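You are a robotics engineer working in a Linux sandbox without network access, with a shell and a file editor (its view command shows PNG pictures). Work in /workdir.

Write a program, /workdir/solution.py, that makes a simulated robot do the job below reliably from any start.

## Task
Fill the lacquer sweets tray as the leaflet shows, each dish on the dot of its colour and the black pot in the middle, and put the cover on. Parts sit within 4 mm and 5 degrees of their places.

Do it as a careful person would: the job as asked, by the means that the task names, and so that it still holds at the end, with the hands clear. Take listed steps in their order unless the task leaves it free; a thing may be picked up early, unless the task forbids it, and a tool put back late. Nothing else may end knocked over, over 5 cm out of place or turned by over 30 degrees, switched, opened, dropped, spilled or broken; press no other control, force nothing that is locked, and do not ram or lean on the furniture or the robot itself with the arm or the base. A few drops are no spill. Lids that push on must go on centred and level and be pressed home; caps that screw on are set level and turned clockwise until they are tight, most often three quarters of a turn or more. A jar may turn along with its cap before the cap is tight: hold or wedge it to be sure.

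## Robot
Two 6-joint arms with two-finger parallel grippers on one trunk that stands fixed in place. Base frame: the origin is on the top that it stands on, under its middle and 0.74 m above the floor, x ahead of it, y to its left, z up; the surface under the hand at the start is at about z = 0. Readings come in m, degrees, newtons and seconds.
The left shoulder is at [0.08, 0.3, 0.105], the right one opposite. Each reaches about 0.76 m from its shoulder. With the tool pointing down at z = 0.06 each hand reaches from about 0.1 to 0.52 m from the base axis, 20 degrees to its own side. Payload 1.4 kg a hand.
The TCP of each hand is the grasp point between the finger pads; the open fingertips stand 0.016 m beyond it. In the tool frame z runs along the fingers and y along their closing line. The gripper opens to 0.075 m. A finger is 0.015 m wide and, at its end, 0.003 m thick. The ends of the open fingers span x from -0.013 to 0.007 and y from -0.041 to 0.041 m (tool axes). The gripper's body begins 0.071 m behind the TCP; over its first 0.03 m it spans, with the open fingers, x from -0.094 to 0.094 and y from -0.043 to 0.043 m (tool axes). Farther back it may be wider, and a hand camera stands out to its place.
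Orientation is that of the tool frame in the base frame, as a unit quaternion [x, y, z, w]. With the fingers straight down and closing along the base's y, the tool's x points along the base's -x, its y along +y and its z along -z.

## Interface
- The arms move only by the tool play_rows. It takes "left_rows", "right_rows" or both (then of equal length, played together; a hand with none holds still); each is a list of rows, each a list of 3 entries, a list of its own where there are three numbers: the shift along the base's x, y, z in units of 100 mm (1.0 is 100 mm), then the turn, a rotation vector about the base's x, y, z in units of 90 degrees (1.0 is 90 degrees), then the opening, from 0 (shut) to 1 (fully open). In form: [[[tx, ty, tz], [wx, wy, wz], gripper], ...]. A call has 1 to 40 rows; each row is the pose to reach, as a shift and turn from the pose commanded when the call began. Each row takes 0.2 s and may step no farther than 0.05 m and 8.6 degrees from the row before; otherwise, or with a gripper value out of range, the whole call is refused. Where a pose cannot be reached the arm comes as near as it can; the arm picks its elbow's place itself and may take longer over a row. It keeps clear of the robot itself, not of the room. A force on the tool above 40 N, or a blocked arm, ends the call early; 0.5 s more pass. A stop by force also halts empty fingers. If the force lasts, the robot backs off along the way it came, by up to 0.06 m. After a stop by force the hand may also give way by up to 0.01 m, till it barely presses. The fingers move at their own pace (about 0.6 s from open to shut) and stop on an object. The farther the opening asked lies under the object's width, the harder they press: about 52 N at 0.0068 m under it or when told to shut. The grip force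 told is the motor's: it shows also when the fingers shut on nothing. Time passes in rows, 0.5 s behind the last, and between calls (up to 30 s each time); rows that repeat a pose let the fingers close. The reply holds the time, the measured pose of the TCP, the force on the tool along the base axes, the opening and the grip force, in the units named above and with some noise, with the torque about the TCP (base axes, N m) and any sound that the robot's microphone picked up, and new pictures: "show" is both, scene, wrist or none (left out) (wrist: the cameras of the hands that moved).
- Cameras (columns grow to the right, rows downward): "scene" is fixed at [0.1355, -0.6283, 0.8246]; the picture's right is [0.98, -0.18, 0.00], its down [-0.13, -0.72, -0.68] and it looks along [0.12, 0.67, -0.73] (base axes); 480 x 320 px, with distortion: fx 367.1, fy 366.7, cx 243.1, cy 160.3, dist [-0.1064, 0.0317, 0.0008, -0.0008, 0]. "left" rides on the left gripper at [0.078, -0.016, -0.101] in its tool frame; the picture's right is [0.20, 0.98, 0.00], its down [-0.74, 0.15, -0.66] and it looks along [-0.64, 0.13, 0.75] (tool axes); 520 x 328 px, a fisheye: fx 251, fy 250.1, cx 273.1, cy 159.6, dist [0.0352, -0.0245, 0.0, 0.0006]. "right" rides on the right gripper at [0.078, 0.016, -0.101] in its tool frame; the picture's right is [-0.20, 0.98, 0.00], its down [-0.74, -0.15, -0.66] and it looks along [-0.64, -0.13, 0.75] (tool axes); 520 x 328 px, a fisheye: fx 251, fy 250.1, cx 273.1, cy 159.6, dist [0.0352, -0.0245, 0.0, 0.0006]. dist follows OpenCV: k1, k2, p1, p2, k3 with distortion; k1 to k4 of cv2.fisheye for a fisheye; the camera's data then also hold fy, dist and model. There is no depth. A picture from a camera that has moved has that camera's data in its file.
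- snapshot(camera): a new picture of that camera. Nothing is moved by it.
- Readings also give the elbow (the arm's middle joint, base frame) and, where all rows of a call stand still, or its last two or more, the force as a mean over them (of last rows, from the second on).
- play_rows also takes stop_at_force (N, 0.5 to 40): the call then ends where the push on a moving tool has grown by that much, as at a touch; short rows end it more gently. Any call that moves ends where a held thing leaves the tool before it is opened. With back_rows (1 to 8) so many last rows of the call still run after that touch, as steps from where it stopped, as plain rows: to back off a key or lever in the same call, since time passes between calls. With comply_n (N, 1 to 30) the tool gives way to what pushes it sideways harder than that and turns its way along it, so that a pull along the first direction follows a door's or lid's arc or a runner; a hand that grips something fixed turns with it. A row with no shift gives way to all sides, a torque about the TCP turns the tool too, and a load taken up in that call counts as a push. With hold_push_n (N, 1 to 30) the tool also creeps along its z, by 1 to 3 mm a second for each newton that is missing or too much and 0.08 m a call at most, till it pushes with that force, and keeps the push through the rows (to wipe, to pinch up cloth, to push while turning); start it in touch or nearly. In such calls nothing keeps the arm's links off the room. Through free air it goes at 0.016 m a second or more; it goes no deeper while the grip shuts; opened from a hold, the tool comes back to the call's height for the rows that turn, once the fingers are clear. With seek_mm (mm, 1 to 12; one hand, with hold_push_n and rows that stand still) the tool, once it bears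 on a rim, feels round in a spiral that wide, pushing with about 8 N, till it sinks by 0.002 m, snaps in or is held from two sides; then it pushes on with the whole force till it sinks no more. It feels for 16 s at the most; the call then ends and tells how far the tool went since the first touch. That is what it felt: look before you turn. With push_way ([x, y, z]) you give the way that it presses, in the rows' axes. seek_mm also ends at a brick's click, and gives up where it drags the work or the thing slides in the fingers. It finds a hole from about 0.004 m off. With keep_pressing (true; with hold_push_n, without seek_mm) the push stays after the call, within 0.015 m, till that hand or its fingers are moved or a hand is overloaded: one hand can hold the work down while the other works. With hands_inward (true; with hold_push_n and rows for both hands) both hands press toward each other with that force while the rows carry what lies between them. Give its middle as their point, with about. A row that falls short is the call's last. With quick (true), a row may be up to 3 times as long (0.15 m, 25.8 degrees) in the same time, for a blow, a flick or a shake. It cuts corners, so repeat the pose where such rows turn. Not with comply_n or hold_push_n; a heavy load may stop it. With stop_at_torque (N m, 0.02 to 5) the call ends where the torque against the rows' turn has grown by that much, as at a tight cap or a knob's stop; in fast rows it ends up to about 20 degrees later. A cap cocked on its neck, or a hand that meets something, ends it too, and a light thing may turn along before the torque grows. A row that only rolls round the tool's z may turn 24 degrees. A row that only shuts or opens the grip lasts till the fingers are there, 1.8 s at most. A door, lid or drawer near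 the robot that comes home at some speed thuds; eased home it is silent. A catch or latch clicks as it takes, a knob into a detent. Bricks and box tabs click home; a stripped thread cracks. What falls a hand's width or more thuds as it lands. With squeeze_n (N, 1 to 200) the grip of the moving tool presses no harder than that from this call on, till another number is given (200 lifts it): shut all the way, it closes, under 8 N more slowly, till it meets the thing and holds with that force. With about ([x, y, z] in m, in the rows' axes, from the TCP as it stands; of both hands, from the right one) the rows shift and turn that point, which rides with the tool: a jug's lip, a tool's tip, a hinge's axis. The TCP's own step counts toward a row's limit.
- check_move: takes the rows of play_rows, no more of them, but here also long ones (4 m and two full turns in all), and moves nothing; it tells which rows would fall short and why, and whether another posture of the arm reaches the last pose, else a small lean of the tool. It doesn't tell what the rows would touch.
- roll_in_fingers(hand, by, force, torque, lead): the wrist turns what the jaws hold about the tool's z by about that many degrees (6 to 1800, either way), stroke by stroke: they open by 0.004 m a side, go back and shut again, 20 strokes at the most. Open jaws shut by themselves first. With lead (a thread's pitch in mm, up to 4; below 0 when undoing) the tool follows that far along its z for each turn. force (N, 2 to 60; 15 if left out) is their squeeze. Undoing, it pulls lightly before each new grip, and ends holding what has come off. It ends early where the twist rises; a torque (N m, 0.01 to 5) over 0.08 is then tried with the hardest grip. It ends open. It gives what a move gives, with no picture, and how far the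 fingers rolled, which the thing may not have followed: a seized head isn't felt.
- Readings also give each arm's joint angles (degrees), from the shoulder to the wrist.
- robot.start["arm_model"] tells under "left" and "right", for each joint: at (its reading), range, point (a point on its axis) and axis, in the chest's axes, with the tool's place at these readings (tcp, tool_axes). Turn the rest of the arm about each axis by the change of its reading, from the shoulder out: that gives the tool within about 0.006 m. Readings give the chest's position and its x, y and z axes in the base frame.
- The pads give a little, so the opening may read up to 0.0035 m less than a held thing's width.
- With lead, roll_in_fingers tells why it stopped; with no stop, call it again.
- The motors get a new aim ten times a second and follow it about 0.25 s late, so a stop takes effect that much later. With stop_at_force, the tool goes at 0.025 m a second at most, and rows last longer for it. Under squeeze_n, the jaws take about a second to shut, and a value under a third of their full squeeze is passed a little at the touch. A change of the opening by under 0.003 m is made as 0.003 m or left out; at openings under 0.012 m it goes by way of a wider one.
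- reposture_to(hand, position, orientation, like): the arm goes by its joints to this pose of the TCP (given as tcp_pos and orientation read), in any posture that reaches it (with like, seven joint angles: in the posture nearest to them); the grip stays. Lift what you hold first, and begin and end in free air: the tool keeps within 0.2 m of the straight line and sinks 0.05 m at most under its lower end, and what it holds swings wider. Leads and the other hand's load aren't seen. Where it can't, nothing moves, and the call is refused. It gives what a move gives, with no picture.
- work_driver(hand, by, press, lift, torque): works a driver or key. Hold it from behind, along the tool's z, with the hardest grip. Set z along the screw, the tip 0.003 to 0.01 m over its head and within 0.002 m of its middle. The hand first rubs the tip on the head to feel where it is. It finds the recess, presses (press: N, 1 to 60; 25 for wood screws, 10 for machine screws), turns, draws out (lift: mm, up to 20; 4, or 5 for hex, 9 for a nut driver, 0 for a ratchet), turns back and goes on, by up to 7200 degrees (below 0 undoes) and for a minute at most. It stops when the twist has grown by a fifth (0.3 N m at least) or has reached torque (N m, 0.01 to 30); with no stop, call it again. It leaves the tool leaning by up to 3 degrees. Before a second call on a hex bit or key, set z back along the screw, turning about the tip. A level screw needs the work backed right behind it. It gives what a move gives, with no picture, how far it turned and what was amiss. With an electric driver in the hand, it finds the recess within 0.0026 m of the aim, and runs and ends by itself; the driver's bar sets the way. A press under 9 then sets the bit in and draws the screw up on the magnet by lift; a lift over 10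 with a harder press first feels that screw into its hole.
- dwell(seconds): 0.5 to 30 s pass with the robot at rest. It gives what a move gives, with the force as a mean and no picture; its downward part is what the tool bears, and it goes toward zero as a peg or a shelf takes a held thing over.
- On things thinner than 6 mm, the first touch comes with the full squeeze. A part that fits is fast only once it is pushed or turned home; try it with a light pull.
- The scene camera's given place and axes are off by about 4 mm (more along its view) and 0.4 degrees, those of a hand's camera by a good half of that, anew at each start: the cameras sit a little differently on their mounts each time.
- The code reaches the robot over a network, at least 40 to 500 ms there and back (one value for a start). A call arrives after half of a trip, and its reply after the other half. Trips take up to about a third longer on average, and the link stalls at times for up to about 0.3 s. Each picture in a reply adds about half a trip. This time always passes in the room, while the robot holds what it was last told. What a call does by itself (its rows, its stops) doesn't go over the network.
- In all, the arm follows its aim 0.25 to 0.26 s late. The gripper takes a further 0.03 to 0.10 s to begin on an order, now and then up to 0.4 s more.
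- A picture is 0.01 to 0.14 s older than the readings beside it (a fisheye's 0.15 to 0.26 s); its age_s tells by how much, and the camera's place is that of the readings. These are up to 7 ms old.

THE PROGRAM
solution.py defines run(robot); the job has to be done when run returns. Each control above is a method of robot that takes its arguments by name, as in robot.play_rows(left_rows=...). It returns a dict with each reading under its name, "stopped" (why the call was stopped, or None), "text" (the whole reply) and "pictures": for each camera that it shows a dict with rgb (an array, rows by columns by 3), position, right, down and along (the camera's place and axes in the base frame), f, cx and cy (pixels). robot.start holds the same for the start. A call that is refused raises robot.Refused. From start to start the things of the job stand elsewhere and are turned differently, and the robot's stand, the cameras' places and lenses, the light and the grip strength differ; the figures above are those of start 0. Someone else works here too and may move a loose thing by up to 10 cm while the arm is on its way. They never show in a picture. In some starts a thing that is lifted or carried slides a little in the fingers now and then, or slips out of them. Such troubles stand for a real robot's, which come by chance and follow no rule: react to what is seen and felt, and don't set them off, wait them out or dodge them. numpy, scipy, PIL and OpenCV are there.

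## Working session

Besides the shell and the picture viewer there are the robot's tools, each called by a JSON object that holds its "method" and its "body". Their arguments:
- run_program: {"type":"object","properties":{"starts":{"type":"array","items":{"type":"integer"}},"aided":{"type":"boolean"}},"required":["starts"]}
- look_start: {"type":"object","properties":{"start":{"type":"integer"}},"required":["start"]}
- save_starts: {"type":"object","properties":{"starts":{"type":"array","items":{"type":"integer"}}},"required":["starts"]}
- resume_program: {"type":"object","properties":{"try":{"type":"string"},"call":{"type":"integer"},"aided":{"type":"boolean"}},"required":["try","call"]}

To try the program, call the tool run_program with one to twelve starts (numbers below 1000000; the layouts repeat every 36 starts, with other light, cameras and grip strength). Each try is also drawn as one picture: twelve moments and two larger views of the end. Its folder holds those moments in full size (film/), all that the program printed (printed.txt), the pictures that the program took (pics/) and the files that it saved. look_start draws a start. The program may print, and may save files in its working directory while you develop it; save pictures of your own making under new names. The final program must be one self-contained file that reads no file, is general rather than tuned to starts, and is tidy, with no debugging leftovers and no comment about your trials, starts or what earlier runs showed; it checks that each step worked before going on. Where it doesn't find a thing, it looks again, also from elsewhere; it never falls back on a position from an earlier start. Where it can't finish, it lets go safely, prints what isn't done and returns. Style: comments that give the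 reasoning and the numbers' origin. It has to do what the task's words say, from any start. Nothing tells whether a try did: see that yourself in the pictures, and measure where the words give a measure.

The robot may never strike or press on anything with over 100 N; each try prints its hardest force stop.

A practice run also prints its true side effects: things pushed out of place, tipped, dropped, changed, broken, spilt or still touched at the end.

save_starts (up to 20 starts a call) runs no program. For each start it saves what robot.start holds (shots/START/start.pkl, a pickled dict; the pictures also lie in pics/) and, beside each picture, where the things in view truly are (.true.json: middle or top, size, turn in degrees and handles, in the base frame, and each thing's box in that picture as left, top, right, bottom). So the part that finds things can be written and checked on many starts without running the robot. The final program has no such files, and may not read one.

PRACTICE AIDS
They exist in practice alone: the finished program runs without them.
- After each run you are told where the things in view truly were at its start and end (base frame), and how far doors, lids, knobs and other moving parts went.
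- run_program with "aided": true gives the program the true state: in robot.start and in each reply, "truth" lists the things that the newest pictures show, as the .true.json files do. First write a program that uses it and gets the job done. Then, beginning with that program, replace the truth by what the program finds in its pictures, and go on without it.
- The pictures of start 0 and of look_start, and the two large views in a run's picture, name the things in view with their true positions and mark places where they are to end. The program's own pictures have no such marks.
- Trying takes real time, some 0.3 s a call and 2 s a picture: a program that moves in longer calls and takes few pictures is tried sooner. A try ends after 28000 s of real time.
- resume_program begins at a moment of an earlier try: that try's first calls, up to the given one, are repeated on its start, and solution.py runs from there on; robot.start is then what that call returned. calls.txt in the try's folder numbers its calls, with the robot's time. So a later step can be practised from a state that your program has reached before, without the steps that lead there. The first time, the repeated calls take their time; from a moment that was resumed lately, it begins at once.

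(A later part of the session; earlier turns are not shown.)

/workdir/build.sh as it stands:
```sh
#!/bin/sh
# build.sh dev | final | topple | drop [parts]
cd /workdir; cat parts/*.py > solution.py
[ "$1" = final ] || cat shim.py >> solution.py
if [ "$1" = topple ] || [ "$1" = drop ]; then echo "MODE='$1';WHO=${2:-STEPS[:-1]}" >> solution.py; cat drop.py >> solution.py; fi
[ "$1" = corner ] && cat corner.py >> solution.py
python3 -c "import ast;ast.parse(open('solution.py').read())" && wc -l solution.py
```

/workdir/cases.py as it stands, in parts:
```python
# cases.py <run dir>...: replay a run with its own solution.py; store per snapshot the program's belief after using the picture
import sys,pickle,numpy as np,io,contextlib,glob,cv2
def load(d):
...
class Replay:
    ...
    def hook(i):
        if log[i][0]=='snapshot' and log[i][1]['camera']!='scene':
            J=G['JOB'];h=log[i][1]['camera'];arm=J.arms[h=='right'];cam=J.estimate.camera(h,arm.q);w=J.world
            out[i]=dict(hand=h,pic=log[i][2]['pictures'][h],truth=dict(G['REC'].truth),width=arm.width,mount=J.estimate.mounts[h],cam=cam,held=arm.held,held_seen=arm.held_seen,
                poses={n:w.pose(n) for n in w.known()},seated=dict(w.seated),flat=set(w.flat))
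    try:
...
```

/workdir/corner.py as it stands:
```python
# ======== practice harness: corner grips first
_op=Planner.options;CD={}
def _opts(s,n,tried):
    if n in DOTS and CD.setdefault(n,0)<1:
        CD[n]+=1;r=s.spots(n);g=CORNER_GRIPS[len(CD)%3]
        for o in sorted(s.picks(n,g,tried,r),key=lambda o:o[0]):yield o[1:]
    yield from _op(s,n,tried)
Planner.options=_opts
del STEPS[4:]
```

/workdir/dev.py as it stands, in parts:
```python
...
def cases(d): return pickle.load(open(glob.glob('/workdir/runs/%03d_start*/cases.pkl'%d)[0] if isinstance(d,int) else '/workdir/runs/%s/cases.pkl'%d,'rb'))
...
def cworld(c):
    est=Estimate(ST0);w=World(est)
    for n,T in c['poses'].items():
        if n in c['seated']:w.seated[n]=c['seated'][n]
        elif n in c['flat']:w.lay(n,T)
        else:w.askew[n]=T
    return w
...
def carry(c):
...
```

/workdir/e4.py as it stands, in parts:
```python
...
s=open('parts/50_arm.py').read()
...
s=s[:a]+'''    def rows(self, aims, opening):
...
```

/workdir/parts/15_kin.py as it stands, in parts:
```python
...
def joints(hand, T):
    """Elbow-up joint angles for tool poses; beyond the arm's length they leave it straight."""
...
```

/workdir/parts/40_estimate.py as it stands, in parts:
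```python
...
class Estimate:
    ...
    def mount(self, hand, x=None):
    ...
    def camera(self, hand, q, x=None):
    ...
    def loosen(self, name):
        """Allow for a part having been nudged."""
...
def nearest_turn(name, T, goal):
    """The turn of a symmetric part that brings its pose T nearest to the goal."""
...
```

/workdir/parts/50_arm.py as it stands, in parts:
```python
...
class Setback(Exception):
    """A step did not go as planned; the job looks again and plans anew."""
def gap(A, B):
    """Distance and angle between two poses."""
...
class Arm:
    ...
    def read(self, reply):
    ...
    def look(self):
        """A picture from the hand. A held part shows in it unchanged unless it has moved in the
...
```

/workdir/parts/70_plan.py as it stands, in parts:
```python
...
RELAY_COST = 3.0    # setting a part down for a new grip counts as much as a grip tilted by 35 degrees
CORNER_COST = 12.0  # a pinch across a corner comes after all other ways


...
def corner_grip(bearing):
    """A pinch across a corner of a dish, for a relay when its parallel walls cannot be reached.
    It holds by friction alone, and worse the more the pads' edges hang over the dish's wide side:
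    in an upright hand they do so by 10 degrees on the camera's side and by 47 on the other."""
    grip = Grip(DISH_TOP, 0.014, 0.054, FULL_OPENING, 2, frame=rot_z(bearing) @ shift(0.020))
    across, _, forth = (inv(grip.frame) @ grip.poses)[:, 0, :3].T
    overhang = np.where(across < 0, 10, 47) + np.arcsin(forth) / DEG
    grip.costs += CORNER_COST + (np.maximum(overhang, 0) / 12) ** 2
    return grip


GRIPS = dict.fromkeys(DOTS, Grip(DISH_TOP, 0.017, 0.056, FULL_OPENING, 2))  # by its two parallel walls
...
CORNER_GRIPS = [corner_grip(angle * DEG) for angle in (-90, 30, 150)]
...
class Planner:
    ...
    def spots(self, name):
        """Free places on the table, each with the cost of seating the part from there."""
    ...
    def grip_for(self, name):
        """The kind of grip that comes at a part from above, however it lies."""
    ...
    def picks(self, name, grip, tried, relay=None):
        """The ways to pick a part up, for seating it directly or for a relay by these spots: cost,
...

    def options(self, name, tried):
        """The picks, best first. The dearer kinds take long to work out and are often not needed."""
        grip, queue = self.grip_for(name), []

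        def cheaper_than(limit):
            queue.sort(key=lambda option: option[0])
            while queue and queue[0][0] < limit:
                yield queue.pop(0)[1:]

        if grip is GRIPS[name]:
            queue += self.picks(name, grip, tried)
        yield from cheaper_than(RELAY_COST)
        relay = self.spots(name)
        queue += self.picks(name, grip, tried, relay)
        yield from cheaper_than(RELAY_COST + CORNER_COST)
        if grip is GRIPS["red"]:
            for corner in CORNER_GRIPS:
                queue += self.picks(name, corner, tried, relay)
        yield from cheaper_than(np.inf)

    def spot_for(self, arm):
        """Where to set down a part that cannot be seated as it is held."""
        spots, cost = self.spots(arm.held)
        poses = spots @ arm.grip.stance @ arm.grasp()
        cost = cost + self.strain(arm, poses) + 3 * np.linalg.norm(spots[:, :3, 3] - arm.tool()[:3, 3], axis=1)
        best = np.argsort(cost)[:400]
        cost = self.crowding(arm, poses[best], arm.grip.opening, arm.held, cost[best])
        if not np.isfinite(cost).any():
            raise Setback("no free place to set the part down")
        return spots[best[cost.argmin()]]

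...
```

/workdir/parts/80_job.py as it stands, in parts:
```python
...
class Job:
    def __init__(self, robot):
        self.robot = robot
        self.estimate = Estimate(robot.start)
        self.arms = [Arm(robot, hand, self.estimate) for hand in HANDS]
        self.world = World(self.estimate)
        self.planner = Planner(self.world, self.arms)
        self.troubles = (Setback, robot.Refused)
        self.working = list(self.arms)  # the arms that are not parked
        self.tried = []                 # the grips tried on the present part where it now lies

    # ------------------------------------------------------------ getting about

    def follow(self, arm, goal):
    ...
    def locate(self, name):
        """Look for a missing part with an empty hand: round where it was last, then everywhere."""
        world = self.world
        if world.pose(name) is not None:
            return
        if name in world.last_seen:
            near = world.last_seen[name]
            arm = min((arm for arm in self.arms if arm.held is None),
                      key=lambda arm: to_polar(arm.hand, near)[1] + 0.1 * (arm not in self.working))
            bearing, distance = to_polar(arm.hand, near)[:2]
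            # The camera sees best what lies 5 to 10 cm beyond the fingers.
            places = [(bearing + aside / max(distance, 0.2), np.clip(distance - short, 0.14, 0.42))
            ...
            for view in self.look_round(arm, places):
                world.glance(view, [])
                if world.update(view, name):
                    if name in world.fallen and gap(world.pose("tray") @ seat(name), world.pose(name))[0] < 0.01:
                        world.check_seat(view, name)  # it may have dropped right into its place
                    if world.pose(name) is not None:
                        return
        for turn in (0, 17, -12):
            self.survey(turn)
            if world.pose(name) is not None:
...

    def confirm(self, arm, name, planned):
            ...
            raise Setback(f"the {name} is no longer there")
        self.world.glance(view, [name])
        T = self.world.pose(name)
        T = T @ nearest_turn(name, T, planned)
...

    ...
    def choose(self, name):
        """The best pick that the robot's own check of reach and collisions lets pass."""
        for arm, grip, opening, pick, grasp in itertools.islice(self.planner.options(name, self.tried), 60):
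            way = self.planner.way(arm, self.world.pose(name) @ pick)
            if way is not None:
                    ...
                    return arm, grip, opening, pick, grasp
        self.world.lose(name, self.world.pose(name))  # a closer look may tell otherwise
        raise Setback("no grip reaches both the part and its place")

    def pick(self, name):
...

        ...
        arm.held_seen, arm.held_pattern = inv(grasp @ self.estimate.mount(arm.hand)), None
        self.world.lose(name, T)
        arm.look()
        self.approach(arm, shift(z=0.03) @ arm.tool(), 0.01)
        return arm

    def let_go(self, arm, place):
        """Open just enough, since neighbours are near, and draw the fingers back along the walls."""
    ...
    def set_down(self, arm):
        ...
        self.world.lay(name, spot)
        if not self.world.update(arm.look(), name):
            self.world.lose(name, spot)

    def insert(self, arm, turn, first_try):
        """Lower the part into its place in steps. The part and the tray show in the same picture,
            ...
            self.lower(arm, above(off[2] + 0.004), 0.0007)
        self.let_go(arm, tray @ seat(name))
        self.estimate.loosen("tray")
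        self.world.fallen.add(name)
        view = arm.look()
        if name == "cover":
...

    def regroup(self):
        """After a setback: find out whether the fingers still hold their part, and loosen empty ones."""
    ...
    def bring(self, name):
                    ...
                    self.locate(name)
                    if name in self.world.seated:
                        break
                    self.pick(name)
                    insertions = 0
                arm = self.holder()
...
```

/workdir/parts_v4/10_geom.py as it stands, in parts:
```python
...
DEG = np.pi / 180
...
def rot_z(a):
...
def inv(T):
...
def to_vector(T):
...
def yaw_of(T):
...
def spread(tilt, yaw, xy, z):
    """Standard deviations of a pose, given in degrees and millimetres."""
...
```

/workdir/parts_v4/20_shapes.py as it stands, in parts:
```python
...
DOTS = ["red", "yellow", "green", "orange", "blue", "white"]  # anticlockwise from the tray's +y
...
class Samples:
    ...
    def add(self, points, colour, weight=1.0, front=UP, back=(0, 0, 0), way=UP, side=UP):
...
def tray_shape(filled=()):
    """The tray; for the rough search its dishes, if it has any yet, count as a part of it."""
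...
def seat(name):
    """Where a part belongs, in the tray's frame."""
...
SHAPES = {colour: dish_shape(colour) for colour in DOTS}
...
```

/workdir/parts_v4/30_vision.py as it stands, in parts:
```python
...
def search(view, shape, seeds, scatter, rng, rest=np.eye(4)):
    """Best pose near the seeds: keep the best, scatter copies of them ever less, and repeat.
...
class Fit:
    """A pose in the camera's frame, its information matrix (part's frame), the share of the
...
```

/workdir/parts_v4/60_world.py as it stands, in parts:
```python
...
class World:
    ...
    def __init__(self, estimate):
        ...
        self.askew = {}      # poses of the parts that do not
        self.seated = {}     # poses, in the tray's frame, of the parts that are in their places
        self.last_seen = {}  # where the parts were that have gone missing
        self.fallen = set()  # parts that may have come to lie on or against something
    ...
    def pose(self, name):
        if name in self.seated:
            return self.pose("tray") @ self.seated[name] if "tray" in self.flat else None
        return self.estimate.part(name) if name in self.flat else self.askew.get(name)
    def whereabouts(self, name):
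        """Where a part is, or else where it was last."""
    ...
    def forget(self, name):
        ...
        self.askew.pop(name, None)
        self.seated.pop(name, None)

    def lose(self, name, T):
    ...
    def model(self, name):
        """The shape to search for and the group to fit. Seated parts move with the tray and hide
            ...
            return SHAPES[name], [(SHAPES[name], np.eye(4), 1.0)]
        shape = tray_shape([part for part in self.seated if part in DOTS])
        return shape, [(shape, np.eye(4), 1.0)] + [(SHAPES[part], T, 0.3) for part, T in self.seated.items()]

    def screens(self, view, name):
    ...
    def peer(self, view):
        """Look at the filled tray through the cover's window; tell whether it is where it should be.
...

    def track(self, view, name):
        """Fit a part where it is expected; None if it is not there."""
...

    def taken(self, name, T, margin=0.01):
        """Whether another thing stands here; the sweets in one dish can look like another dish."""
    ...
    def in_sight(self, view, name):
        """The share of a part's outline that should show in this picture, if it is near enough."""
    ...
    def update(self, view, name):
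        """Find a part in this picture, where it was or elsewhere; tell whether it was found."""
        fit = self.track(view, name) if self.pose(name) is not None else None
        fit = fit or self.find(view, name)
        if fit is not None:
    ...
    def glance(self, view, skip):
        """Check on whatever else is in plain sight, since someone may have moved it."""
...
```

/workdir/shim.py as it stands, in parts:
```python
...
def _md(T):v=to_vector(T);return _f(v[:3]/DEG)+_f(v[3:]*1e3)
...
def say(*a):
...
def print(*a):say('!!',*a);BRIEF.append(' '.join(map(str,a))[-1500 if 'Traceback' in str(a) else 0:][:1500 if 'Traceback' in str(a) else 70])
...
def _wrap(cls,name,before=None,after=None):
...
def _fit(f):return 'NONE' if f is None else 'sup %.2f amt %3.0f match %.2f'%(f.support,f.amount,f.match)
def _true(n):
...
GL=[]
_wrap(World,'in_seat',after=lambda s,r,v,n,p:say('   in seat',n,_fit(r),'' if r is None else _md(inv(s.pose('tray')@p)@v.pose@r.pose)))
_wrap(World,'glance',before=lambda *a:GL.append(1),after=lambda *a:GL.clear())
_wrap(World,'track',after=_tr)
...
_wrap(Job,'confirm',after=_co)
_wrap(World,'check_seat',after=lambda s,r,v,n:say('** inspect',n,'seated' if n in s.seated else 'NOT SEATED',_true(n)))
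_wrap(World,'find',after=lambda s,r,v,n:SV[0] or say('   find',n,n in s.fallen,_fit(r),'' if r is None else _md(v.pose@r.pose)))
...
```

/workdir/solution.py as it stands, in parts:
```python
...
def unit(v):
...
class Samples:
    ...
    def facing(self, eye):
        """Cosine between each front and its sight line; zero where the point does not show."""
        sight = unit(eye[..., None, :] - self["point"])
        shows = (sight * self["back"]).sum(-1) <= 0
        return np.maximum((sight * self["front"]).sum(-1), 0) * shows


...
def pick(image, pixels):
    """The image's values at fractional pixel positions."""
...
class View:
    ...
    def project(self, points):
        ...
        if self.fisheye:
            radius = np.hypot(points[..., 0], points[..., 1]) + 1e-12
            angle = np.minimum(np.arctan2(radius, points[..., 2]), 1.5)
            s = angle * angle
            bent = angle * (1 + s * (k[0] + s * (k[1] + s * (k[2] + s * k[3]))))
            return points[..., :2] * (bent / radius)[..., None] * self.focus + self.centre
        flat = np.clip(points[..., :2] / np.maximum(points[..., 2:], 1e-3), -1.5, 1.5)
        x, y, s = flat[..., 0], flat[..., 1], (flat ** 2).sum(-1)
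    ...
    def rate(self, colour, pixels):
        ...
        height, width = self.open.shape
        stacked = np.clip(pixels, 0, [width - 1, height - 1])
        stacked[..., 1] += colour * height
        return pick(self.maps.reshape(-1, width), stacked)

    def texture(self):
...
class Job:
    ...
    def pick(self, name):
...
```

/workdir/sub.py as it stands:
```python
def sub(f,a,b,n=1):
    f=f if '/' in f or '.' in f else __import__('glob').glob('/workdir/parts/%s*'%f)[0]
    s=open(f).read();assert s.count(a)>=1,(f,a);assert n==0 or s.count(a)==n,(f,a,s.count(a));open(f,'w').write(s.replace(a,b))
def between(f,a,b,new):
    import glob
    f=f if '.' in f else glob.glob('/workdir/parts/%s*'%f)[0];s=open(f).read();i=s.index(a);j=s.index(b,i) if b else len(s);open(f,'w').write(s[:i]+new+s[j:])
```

```bash
cd /workdir && cp -r parts parts_v5 && cat > e1.py <<'EOF'
from sub import *
sub('60','''        self.seated = {}     # poses, in the tray's frame, of the parts that are in their places
''','''        self.seated = set()  # parts that are in their places in the tray
        self.placed = None   # the part that was last let go in its place, unless taken up since
''')
sub('60','self.pose("tray") @ self.seated[name] if','self.pose("tray") @ seat(name) if')
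sub('60','self.seated.pop(name, None)','self.seated.discard(name)')
sub('60','''        shape = tray_shape([part for part in self.seated if part in DOTS])
        return shape, [(shape, np.eye(4), 1.0)] + [(SHAPES[part], T, 0.3) for part, T in self.seated.items()]
''','''        shape = tray_shape(self.seated & set(DOTS))
        return shape, [(shape, np.eye(4), 1.0)] + [(SHAPES[part], seat(part), 0.3) for part in sorted(self.seated)]
''')
between('60','    def track(','    def taken(','''    def track(self, view, name, expected):
        """Fit a part where it is expected; None if it is not there."""
        T = inv(view.pose) @ expected
        sigma = spread(2, 6, 15, 6) if name in self.flat else spread(8, 8, 15, 10)
        fit = self.fit(view, name, T, T, sigma)
        if fit.support < 0.7:
            start = search(view, self.model(name)[0], [T], spread(0.7, 5, 8, 2), self.rng)[0]
            prior = T @ rot_z(yaw_of(inv(T) @ start))
            fit = max(fit, self.fit(view, name, start, prior, sigma, twins=True), key=Fit.merit)
        return fit if fit.support > 0.45 and fit.match > 0.15 and fit.amount > 15 else None

    def in_seat(self, view, name):
        """Whether the picture shows a part in its place. On the floor between the ribs it is within
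        2 mm of it; perched on a rib or the rim, it is higher or tilts by over 4 degrees. Most of it
        is hidden there, so a pose off the floor is believed only if it explains clearly more. A part
        that has dropped nearby has to show more clearly than one that was put there."""
        placed = name == self.placed
        if "tray" not in self.flat or not placed and gap(self.pose("tray") @ seat(name), self.whereabouts(name))[0] > 0.06:
            return False
        if name == "cover":
            self.peer(view)
        else:
            self.update(view, "tray")
        T = inv(view.pose) @ self.pose("tray") @ seat(name)
        fit, free = self.fit(view, name, T, T, spread(0.7, 3, 3, 0.8)), self.track(view, name, view.pose @ T)
        if free and free.support > 1.15 * fit.support + 0.02 and (inv(T) @ free.pose)[2, 3] > -0.003:
            fit = free
        elif fit.support < 0.4 or fit.amount < 15 or fit.support * fit.match < (0.03 if placed else 0.12):
            return False
        off = to_vector(inv(T) @ fit.pose @ nearest_turn(name, fit.pose, T))
        return np.hypot(*off[3:5]) < 0.0035 and off[5] < 0.004 and np.abs(off[:3]).max() < 4 * DEG

''')
sub('60','''        fit = self.track(view, name) if self.pose(name) is not None else None
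''','''        if name in self.fallen and self.in_seat(view, name):
            self.forget(name)
            self.seated.add(name)
            return True
        fit = self.track(view, name, self.pose(name)) if self.pose(name) is not None else None
''')
between('80','                if world.update(view, name):','        for turn in (0, 17','''                if world.update(view, name):
                    return
''')
sub('80','''        self.world.glance(view, [name])
''','''        if name in self.world.seated:
            raise Setback("it is in its place after all")
        self.world.glance(view, [name])
''')
sub('80','''        self.world.lose(name, T)
        arm.look()
''','''        self.world.lose(name, T)
        self.world.placed = None
        arm.look()
''')
between('80','''        self.world.fallen.add(name)
        view = arm.look()''','    def regroup','''        if not self.world.update(arm.look(), name):
            self.world.lose(name, tray @ seat(name))

''')
sub('80','''        self.let_go(arm, tray @ seat(name))
        self.estimate.loosen("tray")
''','''        self.world.placed = name
        self.world.fallen.add(name)
        self.let_go(arm, tray @ seat(name))
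        self.estimate.loosen("tray")
''')
# corner grips come last
sub('70','CORNER_COST = 12.0  # a pinch across a corner comes after all other ways\n','')
sub('70','grip.costs += CORNER_COST + (np','grip.costs += (np')
between('70','    def options(','    def spot_for','''    def options(self, name, tried, last_resort):
        """The picks, best first, and no more than are worth checking. Relays take long to work out
        and are often not needed."""
        def ranked(picks):
            return sorted(picks, key=lambda option: option[0])

        grip = self.grip_for(name)
        direct = ranked(self.picks(name, grip, tried)) if grip is GRIPS[name] else []
        easy = sum(option[0] < RELAY_COST for option in direct)
        yield from direct[:easy][:20]
        relay = self.spots(name)
        yield from ranked(direct[easy:] + self.picks(name, grip, tried, relay))[:50]
        if last_resort and grip is GRIPS["red"]:
            yield from ranked(sum((self.picks(name, corner, tried, relay) for corner in CORNER_GRIPS), []))[:20]

''')
sub('80','''        for arm, grip, opening, pick, grasp in itertools.islice(self.planner.options(name, self.tried), 60):
''','''        for _, arm, grip, opening, pick, grasp in self.planner.options(name, self.tried, name == self.awkward):
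''')
sub('80','''        self.world.lose(name, self.world.pose(name))  # a closer look may tell otherwise
''','''        self.awkward = name
        self.world.lose(name, self.world.pose(name))  # a closer look may tell otherwise
''')
sub('80','''where it now lies

''','''where it now lies
        self.awkward = None             # the part for which no good grip was found

''')
sub('shim.py','''_wrap(World,'in_seat',after=lambda s,r,v,n,p:say('   in seat',n,_fit(r),'' if r is None else _md(inv(s.pose('tray')@p)@v.pose@r.pose)))
''','''FL=[None]
def _ff(s,r,v,n,a,b,sig,**k):
    if np.allclose(sig,spread(0.7,3,3,0.8)):say('   flat fit',n,_fit(r),_md(inv(a)@r.pose));FL[0]=1
_wrap(World,'fit',after=_ff)
''')
sub('shim.py',"_wrap(World,'check_seat',after=lambda s,r,v,n:say('** inspect',n,'seated' if n in s.seated else 'NOT SEATED',_true(n)))","_wrap(World,'in_seat',before=lambda *a:FL.__setitem__(0,0),after=lambda s,r,v,n:FL[0] and say('** inspect',n,'seated' if r else 'NOT SEATED',_true(n)))")
sub('dev.py',"w.seated[n]=c['seated'][n]","w.seated.add(n)")
sub('cases.py',"seated=dict(w.seated)","seated=set(w.seated)")
EOF
python3 e1.py && ./build.sh dev && cat t13.py | head -30; ls runs/*/cases.pkl
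```

```text
1979 solution.py
# planner dry run on the true layouts
exec(open('dev.py').read())
import json
class Fake:
    def __init__(s,st):s.start=st
    def check_move(s,**k):return {'text':''}
def truth(i):
    d={}
    for f in glob.glob('shots/%d/pics/*.true.json'%i): d.update(tposes(json.load(open(f))['things']))
    return d
def setup(i,rng=None):
    st=pickle.load(open('shots/%d/start.pkl'%i,'rb'));rb=Fake(st);tp=truth(i)
    est=Estimate(st);arms=[Arm(rb,h,est) for h in HANDS];w=World(est)
    for n,T in tp.items():
        if n=='leaflet': w.askew[n]=T@shift(y=-.0965)
        else: w.lay(n,T)
    if rng is not None:
        for k in (0,18): est.x[k:k+6]=rng.normal(size=6)*est.STEADY
    return w,arms,Planner(w,arms)
def goto(pl,arm,T):
    way=pl.way(arm,T)
    if way is None:raise Setback('no way')
    arm.q=arm.estimate.readings(arm.hand,way[-1]);return way
def dry(w,arms,pl):
    out=''
    for n in STEPS:
        if w.pose(n) is None: out+=' ?'+n;continue
        out+=' |'
        for k in range(4):
            try:
runs/012_start0/cases.pkl
runs/013_start0/cases.pkl
runs/013_start3/cases.pkl
runs/015_start0/cases.pkl
runs/015_start2/cases.pkl
runs/015_start21/cases.pkl
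runs/015_start27/cases.pkl
runs/015_start3/cases.pkl
runs/015_start8/cases.pkl
runs/016_start0/cases.pkl
runs/016_start2/cases.pkl
runs/016_start21/cases.pkl
runs/016_start27/cases.pkl
runs/016_start3/cases.pkl
runs/016_start8/cases.pkl
runs/017_start0/cases.pkl
runs/017_start1/cases.pkl
runs/017_start14/cases.pkl
runs/017_start16/cases.pkl
runs/017_start17/cases.pkl
runs/017_start19/cases.pkl
runs/017_start24/cases.pkl
runs/017_start26/cases.pkl
runs/017_start34/cases.pkl
runs/017_start35/cases.pkl
runs/017_start5/cases.pkl
runs/017_start6/cases.pkl
runs/019_start0/cases.pkl
runs/019_start10/cases.pkl
runs/019_start14/cases.pkl
runs/019_start16/cases.pkl
runs/019_start4/cases.pkl
runs/019_start6/cases.pkl
runs/019_start7/cases.pkl
runs/019_start9/cases.pkl
runs/021_start16/cases.pkl
```

```bash
cd /workdir && cat > t61.py <<'EOF'
exec(open('dev.py').read())
import collections
C=cases('021_start16');ks=sorted(C)
for i in ks[-22:]:
    c=C[i]
    if c['held'] or len(c['seated'])<6 or 'tray' not in c['flat']:continue
    w=cworld(c);w.lose('pot',w.pose('tray')@seat('pot'));w.fallen.add('pot');out=[]
    for placed in ('pot',None):
        w.placed=placed;v=carry(c);v.q=joints(c['hand'],c['cam']@inv(w.estimate.mount(c['hand'])));v.pose=w.estimate.camera(v.hand,v.q)
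        out.append(w.in_seat(v,'pot'))
    print(i,c['hand'],out,'%.2f'%w.in_sight(v,'tray'))
EOF
python3 t61.py; sed -n 30,60p t13.py
```

```text
255 right [False, False] 0.50
259 left [False, False] 0.00
261 left [False, False] 0.17
284 left [np.False_, np.True_] 0.50
287 left [np.True_, np.True_] 0.67
289 left [np.True_, np.True_] 0.67
291 left [np.True_, np.True_] 0.67
293 left [np.True_, False] 0.83
295 left [np.True_, False] 0.83
297 left [np.True_, np.True_] 0.50
299 left [False, False] 0.50
301 left [np.True_, np.True_] 0.83
303 left [False, False] 0.00
305 left [False, False] 0.50
307 left [False, False] 0.00
309 left [False, False] 0.00
            try:
                arm,grip,_,pick,g=next(o for o in pl.options(n,[]) if pl.way(o[0],w.pose(n)@o[3]) is not None);P=w.pose(n)
                goto(pl,arm,arm.raised(P@pick,max(EMPTY_FLOOR,GRIPS[n].top+.035)));arm.q=arm.estimate.readings(arm.hand,arm.within_reach([shift(z=.03)@P@pick])[0])
                arm.held=n;arm.grip=grip;out+='C'*(grip in CORNER_GRIPS);arm.held_seen=inv(arm.estimate.mount(arm.hand))@inv(g);w.forget(n)
                out+=' %s%d'%(arm.hand[0],round(to_vector(rot_z(-yaw_of(g@DOWN))@g@DOWN)[1]/DEG))+('L%d'%round(gap(pick,g)[1]/DEG) if gap(pick,g)[1]>.01 else '')
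                c=pl.seat_costs(arm,n,g[None],2)[0]+(0 if grip is GRIPS[n] else np.inf)
                S=pl.seats(n)[c.argmin()] if np.isfinite(c.min()) else pl.spot_for(arm)
                way=goto(pl,arm,shift(z=.06)@S@g);lean=max(tilt_of(T@inv(g)) for T in way)/DEG
                if lean>20: out+='(%d)'%lean
                arm.held=None
                if np.isfinite(c.min()): w.seated[n]=seat(n);break
                w.lay(n,S)
            except Setback as e:
                out+=' FAIL %s: %s'%(n,e);w.forget(n)
                for a in arms:a.held=None
                break
    return out
if __name__=='__main__':
  for i in (map(int,sys.argv[1:]) if sys.argv[1:] else range(36)):
    t0=time.time();o=dry(*setup(i));print('%2d %2.0fs'%(i,time.time()-t0),o,flush=True)
```

{"method": "run_program", "body": {"starts": [20,22,23,25,28,29,30,31,32,33,12,13], "aided": true}}

```text
start 20: the simulator could not run this start; take another

start 22: the simulator could not run this start; take another

start 23: the simulator could not run this start; take another

start 25: the simulator could not run this start; take another

start 28: the program ran to its end; ended at 640 s after 325 calls; force stops 0; side effects: none; picture: runs/022_start28/film.png
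truly, at the start (base frame, m): lacquer sweets tray middle [0.437, -0.029, 0.012], turned 177.0 degrees; red sweets dish middle [0.266, 0.28, 0.018], turned -41.0 degrees; yellow sweets dish middle [0.245, 0.112, 0.018], turned -114.0 degrees; green sweets dish middle [0.386, 0.341, 0.018], turned 70.0 degrees; orange sweets dish middle [0.555, 0.263, 0.018], turned -12.0 degrees; blue sweets dish middle [0.174, -0.305, 0.018], turned 141.0 degrees; white sweets dish middle [0.356, 0.464, 0.018], turned -176.0 degrees; melon seed pot middle [0.478, 0.138, 0.028], turned 129.0 degrees; lacquer cover middle [0.425, -0.31, 0.045], turned -88.0 degrees; leaflet middle [0.743, -0.018, 0.133], turned -89.0 degrees
truly, at the end (base frame, m): lacquer sweets tray middle [0.437, -0.029, 0.012], turned 177.0 degrees; red sweets dish middle [0.433, -0.088, 0.026], turned 177.0 degrees; yellow sweets dish middle [0.486, -0.062, 0.026], turned -123.0 degrees; green sweets dish middle [0.488, -0.004, 0.026], turned -63.0 degrees; orange sweets dish middle [0.44, 0.028, 0.026], turned -3.0 degrees; blue sweets dish middle [0.388, 0.002, 0.026], turned 57.0 degrees; white sweets dish middle [0.385, -0.056, 0.026], turned 117.0 degrees; melon seed pot middle [0.437, -0.029, 0.036], turned 176.0 degrees; lacquer cover middle [0.437, -0.029, 0.053], turned -3.0 degrees
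yellow: it slipped out of the fingers
The tray is filled and covered.
cpu 107 real 1653

start 29: the simulator could not run this start; take another

start 30: the simulator could not run this start; take another

start 31: the simulator could not run this start; take another

start 32: the simulator could not run this start; take another

start 33: the simulator could not run this start; take another

start 12: the simulator could not run this start; take another

start 13: the simulator could not run this start; take another
```

```bash
cd /workdir && df -h . /tmp | cat && free -m && du -sh runs && ls runs | tail -15 && ls runs/022_start20 2>/dev/null | head; ps aux --sort=-%cpu | head -5 | cut -c1-150; uptime
```

```text
Filesystem      Size  Used Avail Use% Mounted on
/dev/vda        252G  5.9G   76G   8% /
/dev/vda        252G  5.9G   76G   8% /
               total        used        free      shared  buff/cache   available
Mem:            3984         333        3652          13         225        3651
Swap:              0           0           0
3.4G	runs
021_start15
021_start16
021_start18
022_start12
022_start13
022_start20
022_start22
022_start23
022_start25
022_start28
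022_start29
022_start30
022_start31
022_start32
022_start33
pics
printed.txt
solution.py
USER       PID %CPU %MEM    VSZ   RSS TTY      STAT START   TIME COMMAND
root         1  0.3  0.3  67472 15220 ?        S<Ll Dec30   2:10 /process_api --firecracker-init --addr 0.0.0.0:2024 --max-ws-buffer-size 32768 --bloc
root      9566  0.2  0.0      0     0 ?        I    04:05   0:02 [kdamond.0]
root        51  0.1  0.0      0     0 ?        S    Dec30   0:39 [kswapd0]
 04:22:01 up 10:33,  0 users,  load average: 0.02, 1.65, 6.88
```

```bash
cd /workdir && for d in runs/022_*; do echo $d $(ls $d | tr '\n' ' ') $(ls $d/pics | wc -l) $(wc -c < $d/printed.txt) $(ls -lt --time-style=+%H:%M $d/pics | sed -n 2p | awk '{print $6}'); done; tail -5 runs/022_start20/printed.txt; dmesg 2>/dev/null | tail -8 | cut -c1-200
```

```text
runs/022_start12 pics printed.txt solution.py 36 0 00:00
runs/022_start13 pics printed.txt solution.py 36 0 00:00
runs/022_start20 pics printed.txt solution.py 36 0 00:00
runs/022_start22 pics printed.txt solution.py 36 0 00:00
runs/022_start23 pics printed.txt solution.py 36 0 00:00
runs/022_start25 pics printed.txt solution.py 36 0 00:00
runs/022_start28 calls.txt diag.txt film film.png log.pkl pics printed.txt solution.py 192 88 00:00
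runs/022_start29 pics printed.txt solution.py 36 0 00:00
runs/022_start30 pics printed.txt solution.py 36 0 00:00
runs/022_start31 pics printed.txt solution.py 36 0 00:00
runs/022_start32 pics printed.txt solution.py 36 0 00:00
runs/022_start33 pics printed.txt solution.py 36 0 00:00
```

```bash
cd /workdir && cat > t63.py <<'EOF'
import sys,time,cProfile,pstats
from cases import *
d=sys.argv[1];log=load(d)[:35];G={};exec(compile(open(d+'/solution.py').read(),'sol','exec'),G)
def go():
    try:G['run'](Replay(log,lambda i:0))
    except Done:pass
p=cProfile.Profile();p.runcall(go);pstats.Stats(p).sort_stats('cumtime').print_stats(28)
EOF
python3 t63.py runs/022_start28 | grep -v '^$' | cut -c1-130 | tail -32; env | grep -i -e omp -e blas -e thread; nproc
```

```text
         3792061 function calls (3787698 primitive calls) in 45.010 seconds
   Ordered by: cumulative time
   List reduced from 404 to 28 due to restriction <28>
   ncalls  tottime  percall  cumtime  percall filename:lineno(function)
        1    0.000    0.000   45.017   45.017 /workdir/t63.py:4(go)
        1    0.000    0.000   45.017   45.017 sol:1966(run)
        1    0.000    0.000   44.996   44.996 sol:1871(do)
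        1    0.000    0.000   44.996   44.996 sol:1832(bring)
    525/3    0.005    0.000   44.942   14.981 sol:1912(g)
        2    0.000    0.000   44.723   22.362 sol:1671(locate)
        1    0.000    0.000   44.722   44.722 sol:1658(survey)
        2    0.002    0.001   41.695   20.847 sol:1298(take_stock)
      135    0.000    0.000   41.303    0.306 sol:1246(find)
      135    0.000    0.000   41.302    0.306 sol:1081(best_fit)
 4449/610    0.003    0.000   41.302    0.068 {built-in method builtins.max}
      205    0.001    0.000   41.301    0.201 sol:1082(<genexpr>)
      314    0.007    0.000   41.300    0.132 sol:1216(standing)
     1854    0.879    0.000   34.683    0.019 sol:570(match)
      241    0.309    0.001   33.084    0.137 sol:586(search)
     6066    4.978    0.001   17.483    0.003 sol:240(facing)
   242078   13.209    0.000   13.209    0.000 {method 'reduce' of 'numpy.ufunc' objects}
    15827    8.129    0.001    8.541    0.001 sol:463(project)
    55232    0.035    0.000    8.008    0.000 {method 'sum' of 'numpy.ndarray' objects}
      179    0.006    0.000    6.889    0.038 sol:1138(fit)
      393    0.349    0.001    6.526    0.017 sol:660(fit_edges)
    11863    1.083    0.000    5.316    0.000 sol:58(unit)
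    12636    0.336    0.000    4.971    0.000 sol:542(rate)
     2358    0.123    0.000    3.733    0.002 sol:614(visible_edges)
    28134    0.282    0.000    3.488    0.000 sol:416(pick)
     2358    0.083    0.000    3.153    0.001 sol:560(shows)
2
```

```bash
cd /workdir && cat > e2.py <<'EOF'
from sub import *
sub('20','''        sight = unit(eye[..., None, :] - self["point"])
        shows = (sight * self["back"]).sum(-1) <= 0
        return np.maximum((sight * self["front"]).sum(-1), 0) * shows
''','''        point = self["point"]
        front, back = (eye @ self[side].T - (point * self[side]).sum(1) for side in ("front", "back"))
        distance = np.sqrt((eye * eye).sum(-1, keepdims=True) - 2 * eye @ point.T + (point * point).sum(1))
        return np.maximum(front, 0) * (back <= 0) / distance
''')
sub('30','''            radius = np.hypot(points[..., 0], points[..., 1]) + 1e-12
            angle = np.minimum(np.arctan2(radius, points[..., 2]), 1.5)
''','''            x, y, z = np.moveaxis(points, -1, 0)
            radius = np.sqrt(x * x + y * y) + 1e-12
            angle = np.minimum(np.arctan2(radius, z), 1.5)
''')
sub('30','''            bent = angle * (1 + s * (k[0] + s * (k[1] + s * (k[2] + s * k[3]))))
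            return points[..., :2] * (bent / radius)[..., None] * self.focus + self.centre
''','''            gain = angle * (1 + s * (k[0] + s * (k[1] + s * (k[2] + s * k[3])))) / radius
            return np.stack([x * gain * self.focus[0] + self.centre[0], y * gain * self.focus[1] + self.centre[1]], -1)
''')
sub('30','''        stacked = np.clip(pixels, 0, [width - 1, height - 1])
        stacked[..., 1] += colour * height
        return pick(self.maps.reshape(-1, width), stacked)
''','''        column, row = np.clip(pixels[..., 0], 0, width - 1), np.clip(pixels[..., 1], 0, height - 1)
        return pick(self.maps.reshape(-1, width), np.stack([column, row + colour * height], -1))
''')
EOF
python3 e2.py && ./build.sh dev && mkdir -p /tmp/r && rm -rf /tmp/r/* && ln -s /workdir/runs/022_start28/pics /workdir/runs/022_start28/log.pkl /tmp/r/ && cp solution.py /tmp/r/ && sed -i "s/sort_stats('cumtime').print_stats(28)/sort_stats('tottime').print_stats(12)/" t63.py && python3 t63.py /tmp/r | grep -v '^$' | cut -c1-130 | tail -16
```

```text
1980 solution.py
         4453381 function calls (4449018 primitive calls) in 22.887 seconds
   Ordered by: internal time
   List reduced from 405 to 12 due to restriction <12>
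   ncalls  tottime  percall  cumtime  percall filename:lineno(function)
    15827    3.458    0.000    4.341    0.000 sol:464(project)
    28134    2.944    0.000    2.944    0.000 {remap}
    57726    2.567    0.000    2.647    0.000 sol:54(apply)
   248144    2.465    0.000    2.465    0.000 {method 'reduce' of 'numpy.ufunc' objects}
    45738    1.562    0.000    2.640    0.000 sol:104(hides)
     6066    1.106    0.000    1.676    0.000 sol:240(facing)
     1854    0.781    0.000   12.738    0.007 sol:571(match)
      150    0.410    0.003    0.410    0.003 sol:491(ground)
    18198    0.407    0.000    0.490    0.000 sol:243(<genexpr>)
      393    0.341    0.001    6.574    0.017 sol:661(fit_edges)
```

{"method": "run_program", "body": {"starts": [20,22,23,25,29,30], "aided": true}}

```text
start 20: the program ran to its end; ended at 510 s after 308 calls; force stops 0; side effects: none; picture: runs/023_start20/film.png
truly, at the start (base frame, m): lacquer sweets tray middle [0.458, -0.231, 0.012], turned 178.0 degrees; red sweets dish middle [0.247, -0.282, 0.018], turned -9.0 degrees; yellow sweets dish middle [0.254, -0.104, 0.018], turned -23.0 degrees; green sweets dish middle [0.348, 0.106, 0.018], turned 166.0 degrees; orange sweets dish middle [0.442, -0.02, 0.018], turned 141.0 degrees; blue sweets dish middle [0.269, -0.562, 0.018], turned 146.0 degrees; white sweets dish middle [0.12, 0.107, 0.018], turned 96.0 degrees; melon seed pot middle [0.516, 0.113, 0.028], turned 151.0 degrees; lacquer cover middle [0.461, -0.516, 0.045], turned -95.0 degrees; leaflet middle [0.738, -0.166, 0.133], turned -98.0 degrees
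truly, at the end (base frame, m): lacquer sweets tray middle [0.458, -0.231, 0.012], turned 178.0 degrees; red sweets dish middle [0.455, -0.289, 0.026], turned 177.0 degrees; yellow sweets dish middle [0.508, -0.261, 0.026], turned -122.0 degrees; green sweets dish middle [0.509, -0.203, 0.026], turned -63.0 degrees; orange sweets dish middle [0.459, -0.173, 0.026], turned -3.0 degrees; blue sweets dish middle [0.409, -0.201, 0.026], turned 58.0 degrees; white sweets dish middle [0.406, -0.258, 0.026], turned 118.0 degrees; melon seed pot middle [0.458, -0.231, 0.036], turned 179.0 degrees; lacquer cover middle [0.459, -0.23, 0.053], turned -2.0 degrees
The tray is filled and covered.
cpu 45 real 799

start 22: the program ran to its end; ended at 573 s after 300 calls; force stops 0; side effects: none; picture: runs/023_start22/film.png
truly, at the start (base frame, m): lacquer sweets tray middle [0.296, -0.024, 0.012], turned 179.0 degrees; red sweets dish middle [0.29, 0.224, 0.018], turned -48.0 degrees; yellow sweets dish middle [0.25, -0.26, 0.018], turned -43.0 degrees; green sweets dish middle [0.402, 0.378, 0.018], turned 100.0 degrees; orange sweets dish middle [0.439, 0.229, 0.018], turned 164.0 degrees; blue sweets dish middle [0.284, -0.386, 0.018], turned -36.0 degrees; white sweets dish middle [0.084, 0.11, 0.018], turned -78.0 degrees; melon seed pot middle [0.271, 0.348, 0.028], turned 139.0 degrees; lacquer cover middle [0.462, -0.299, 0.045], turned -94.0 degrees; leaflet middle [0.684, 0.075, 0.133], turned -82.0 degrees
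truly, at the end (base frame, m): lacquer sweets tray middle [0.296, -0.024, 0.012], turned 179.0 degrees; red sweets dish middle [0.294, -0.081, 0.026], turned 178.0 degrees; yellow sweets dish middle [0.345, -0.055, 0.026], turned -121.0 degrees; green sweets dish middle [0.346, 0.003, 0.026], turned -61.0 degrees; orange sweets dish middle [0.297, 0.035, 0.026], turned -1.0 degrees; blue sweets dish middle [0.246, 0.006, 0.026], turned 58.0 degrees; white sweets dish middle [0.244, -0.051, 0.026], turned 118.0 degrees; melon seed pot middle [0.295, -0.024, 0.036], turned 58.0 degrees; lacquer cover middle [0.295, -0.023, 0.053], turned -62.0 degrees
The tray is filled and covered.
cpu 45 real 836

start 23: the program ran to its end; ended at 539 s after 338 calls; force stops 0; side effects: none; picture: runs/023_start23/film.png
truly, at the start (base frame, m): lacquer sweets tray middle [0.369, 0.101, 0.012], turned -89.0 degrees; red sweets dish middle [0.135, 0.143, 0.018], turned -123.0 degrees; yellow sweets dish middle [0.163, -0.003, 0.018], turned 56.0 degrees; green sweets dish middle [0.359, 0.41, 0.018], turned -48.0 degrees; orange sweets dish middle [0.515, 0.312, 0.018], turned 14.0 degrees; blue sweets dish middle [0.202, -0.147, 0.018], turned 111.0 degrees; white sweets dish middle [0.086, 0.465, 0.018], turned 12.0 degrees; melon seed pot middle [0.549, 0.07, 0.028], turned 49.0 degrees; lacquer cover middle [0.393, -0.288, 0.045], turned 71.0 degrees; leaflet middle [0.738, 0.144, 0.133], turned -92.0 degrees
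truly, at the end (base frame, m): lacquer sweets tray middle [0.369, 0.101, 0.012], turned -89.0 degrees; red sweets dish middle [0.427, 0.102, 0.026], turned -88.0 degrees; yellow sweets dish middle [0.396, 0.152, 0.026], turned -29.0 degrees; green sweets dish middle [0.338, 0.151, 0.026], turned 31.0 degrees; orange sweets dish middle [0.311, 0.1, 0.026], turned 91.0 degrees; blue sweets dish middle [0.34, 0.05, 0.026], turned 151.0 degrees; white sweets dish middle [0.398, 0.051, 0.026], turned -148.0 degrees; melon seed pot middle [0.368, 0.101, 0.036], turned 91.0 degrees; lacquer cover middle [0.369, 0.101, 0.053], turned 31.0 degrees
yellow: the yellow has moved
orange: it slipped out of the fingers
The tray is filled and covered.
cpu 54 real 823

start 25: the program ran to its end; ended at 578 s after 298 calls; force stops 0; side effects: none; picture: runs/023_start25/film.png
truly, at the start (base frame, m): lacquer sweets tray middle [0.28, -0.075, 0.012], turned -1.0 degrees; red sweets dish middle [0.525, 0.277, 0.018], turned 43.0 degrees; yellow sweets dish middle [0.248, -0.283, 0.018], turned 131.0 degrees; green sweets dish middle [0.393, 0.228, 0.018], turned 14.0 degrees; orange sweets dish middle [0.207, 0.156, 0.018], turned -124.0 degrees; blue sweets dish middle [0.151, -0.445, 0.018], turned 121.0 degrees; white sweets dish middle [0.262, 0.415, 0.018], turned 114.0 degrees; melon seed pot middle [0.458, 0.062, 0.028], turned -91.0 degrees; lacquer cover middle [0.49, -0.344, 0.045], turned -88.0 degrees; leaflet middle [0.738, -0.02, 0.133], turned -91.0 degrees
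truly, at the end (base frame, m): lacquer sweets tray middle [0.28, -0.075, 0.012], turned -1.0 degrees; red sweets dish middle [0.28, -0.017, 0.026], turned 0.0 degrees; yellow sweets dish middle [0.229, -0.046, 0.026], turned 59.0 degrees; green sweets dish middle [0.23, -0.103, 0.026], turned 120.0 degrees; orange sweets dish middle [0.278, -0.134, 0.026], turned 179.0 degrees; blue sweets dish middle [0.33, -0.105, 0.026], turned -122.0 degrees; white sweets dish middle [0.331, -0.046, 0.026], turned -60.0 degrees; melon seed pot middle [0.281, -0.074, 0.036], turned -121.0 degrees; lacquer cover middle [0.279, -0.074, 0.053], turned 179.0 degrees
red: it slipped out of the fingers
The tray is filled and covered.
cpu 47 real 862

start 29: the program ran to its end; ended at 601 s after 314 calls; force stops 0; side effects: none; picture: runs/023_start29/film.png
truly, at the start (base frame, m): lacquer sweets tray middle [0.364, -0.111, 0.012], turned -91.0 degrees; red sweets dish middle [0.151, -0.02, 0.018], turned -165.0 degrees; yellow sweets dish middle [0.164, -0.15, 0.018], turned 69.0 degrees; green sweets dish middle [0.148, 0.158, 0.018], turned -117.0 degrees; orange sweets dish middle [0.526, -0.184, 0.018], turned 80.0 degrees; blue sweets dish middle [0.236, -0.331, 0.018], turned 34.0 degrees; white sweets dish middle [0.422, 0.204, 0.018], turned -135.0 degrees; melon seed pot middle [0.272, 0.241, 0.028], turned 98.0 degrees; lacquer cover middle [0.515, -0.489, 0.045], turned -175.0 degrees; leaflet middle [0.721, -0.064, 0.133], turned -82.0 degrees
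truly, at the end (base frame, m): lacquer sweets tray middle [0.364, -0.111, 0.012], turned -91.0 degrees; red sweets dish middle [0.423, -0.112, 0.026], turned -91.0 degrees; yellow sweets dish middle [0.393, -0.061, 0.026], turned -30.0 degrees; green sweets dish middle [0.336, -0.059, 0.026], turned 29.0 degrees; orange sweets dish middle [0.305, -0.111, 0.026], turned 90.0 degrees; blue sweets dish middle [0.335, -0.16, 0.026], turned 149.0 degrees; white sweets dish middle [0.391, -0.163, 0.026], turned -151.0 degrees; melon seed pot middle [0.364, -0.111, 0.036], turned 90.0 degrees; lacquer cover middle [0.363, -0.11, 0.053], turned 30.0 degrees
white: the white has moved
The tray is filled and covered.
cpu 49 real 859

start 30: the program ran to its end; ended at 558 s after 273 calls; force stops 0; side effects: mt pot is still touched; picture: runs/023_start30/film.png
truly, at the start (base frame, m): lacquer sweets tray middle [0.36, -0.003, 0.012], turned -89.0 degrees; red sweets dish middle [0.347, 0.189, 0.018], turned -42.0 degrees; yellow sweets dish middle [0.175, -0.174, 0.018], turned -158.0 degrees; green sweets dish middle [0.54, 0.181, 0.018], turned 121.0 degrees; orange sweets dish middle [0.357, 0.322, 0.018], turned -22.0 degrees; blue sweets dish middle [0.211, -0.402, 0.018], turned -17.0 degrees; white sweets dish middle [0.225, 0.208, 0.018], turned -111.0 degrees; melon seed pot middle [0.537, -0.026, 0.028], turned -173.0 degrees; lacquer cover middle [0.44, -0.352, 0.045], turned 109.0 degrees; leaflet middle [0.72, -0.139, 0.133], turned -89.0 degrees
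truly, at the end (base frame, m): lacquer sweets tray middle [0.36, -0.003, 0.012], turned -89.0 degrees; red sweets dish middle [0.418, -0.002, 0.026], turned -88.0 degrees; yellow sweets dish middle [0.388, 0.048, 0.026], turned -29.0 degrees; green sweets dish middle [0.33, 0.047, 0.026], turned 31.0 degrees; orange sweets dish middle [0.301, -0.003, 0.026], turned 91.0 degrees; white sweets dish middle [0.389, -0.053, 0.026], turned -150.0 degrees; melon seed pot middle [0.568, -0.003, 0.052], turned 82.0 degrees; lacquer cover middle [0.44, -0.352, 0.045], turned 109.0 degrees; leaflet middle [0.72, -0.139, 0.133], turned -89.0 degrees
pot: no free place to set the part down
pot: no free place to set the part down
withdrawing: no free place to set the part down
withdrawing: no free place to set the part down
withdrawing: no free place to set the part down
withdrawing: no free place to set the part down
Not in place: pot, cover
cpu 51 real 806
```

```bash
cd /workdir; grep -n -A40 '== pick pot' runs/023_start30/diag.txt | cut -c1-200 | head -60; grep -n survey runs/023_start30/diag.txt | cut -c1-300
```

```text
197:226   448 == pick pot right tilt 30 lean 0 open 70  dev [  0.0] at [542.0 -26.6   0.0] ptilt 0 q [ 31.5  51.0  48.7  52.4  11.5  20.7]
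198-228   456    track pot sup 0.82 amt  63 match 0.67 [  0.6  -0.1  -0.4][ -2.8  -2.3   0.5]
199-230   459    track pot sup 0.87 amt  94 match 0.73 [  1.2  -0.6  -0.8][ -1.5   0.1   0.6]
200-232   464    play right {'stop_at_force': 15} stopped: None width 70.5 F [  7.9   4.7   1.6] [ -0.1   0.8  -0.5][  2.3  -0.1   0.8]
201-233   466    settled [ -0.2  -0.0   0.0][  0.4  -0.7  -0.4] F [  8.2   5.2   1.2]
202-234   469    play right {'squeeze_n': 30} stopped: None width 49.5 F [  3.3   1.6   0.4] 
203-235   469    in hand FRESH sup 0.69 amt  75 [  0.5   1.0   1.9][ -2.0  -2.5  -1.1]
204-236   472 == insert pot
205-237   475 !! pot: it slipped out of the fingers
206-242   484    find pot True NONE 
207-244   487    glance tray sup 0.76 amt 230 match 0.76 [ -0.7   0.8   0.7][  1.4   1.0  -0.5]
208-244   487    find pot True sup 0.85 amt  63 match 0.62 [-23.8 -83.6  21.5][594.9  -1.1  22.0]
209:245   487 == pick pot right tilt 45 lean 10 open 75  dev [  0.0] at [594.9  -1.1  22.0] ptilt 86 q [ 23.8  56.6  44.9  47.1 -35.1 -47.7]
210-247   494    track pot sup 0.96 amt  35 match 0.46 [ -4.7  -1.5  -0.2][  5.0  -0.2   1.5]
211-249   498    track pot sup 0.71 amt  45 match 0.68 [ -0.6  -0.1  -0.3][  1.3  -0.7   0.8]
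212-252   504    play right {'stop_at_force': 15} stopped: None width 74.7 F [  1.8   0.3   1.6] [  0.2  -0.0   0.1][ -2.5  -0.9  -1.7]
213-253   506    settled [  0.0   0.1   0.3][ -0.2   0.5   0.3] F [  3.0   1.7   2.0]
214-254   509    play right {'squeeze_n': 30} stopped: None width 57.8 F [  3.3   1.1   2.0] 
215-255   509    in hand FRESH sup 0.41 amt  29 [ -3.1   0.4   2.4][  3.7  -3.2   1.7]
216-256   512 == set down pot
217-256   512 !! pot: no free place to set the part down
218-257   515 == set down pot
219-257   515 !! pot: no free place to set the part down
220-258   518 == set down pot
221-258   518 !! pot: no free place to set the part down
222-259   520 == set down pot
223-259   520 !! pot: no free place to set the part down
224-260   523 == set down pot
225-260   523 !! pot: no free place to set the part down
226-261   526 == set down pot
227-261   526 !! pot: no free place to set the part down
228-262   528 == set down pot
229-262   528 !! pot: no free place to set the part down
230-263   531 == set down pot
231-263   531 !! pot: no free place to set the part down
232-264   534 == set down pot
233-264   534 !! pot: no free place to set the part down
234-265   536 == set down pot
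235-265   536 !! pot: no free place to set the part down
236-266   539 == set down pot
237-266   539 !! pot: no free place to set the part down
238-267   542 == set down pot
239-267   542 !! pot: no free place to set the part down
240-268   544 == set down pot
241-268   544 !! pot: no free place to set the part down
242-269   547 == set down pot
243-269   547 !! withdrawing: no free place to set the part down
244-270   550 == set down pot
245-270   550 !! withdrawing: no free place to set the part down
246-271   552 == set down pot
247-271   552 !! withdrawing: no free place to set the part down
248-272   555 == set down pot
249-272   555 !! withdrawing: no free place to set the part down
1: 33    56 survey red[349.5 191.5] yellow[176.3 -175.2] green[545.3 185.0] orange[355.7 327.1] blue[213.7 -405.6] white[225.0 210.6] pot[547.5 -23.5] cover[443.2 -352.8] tray[361.1  -1.8] leaflet[630.0 -140.0]
```

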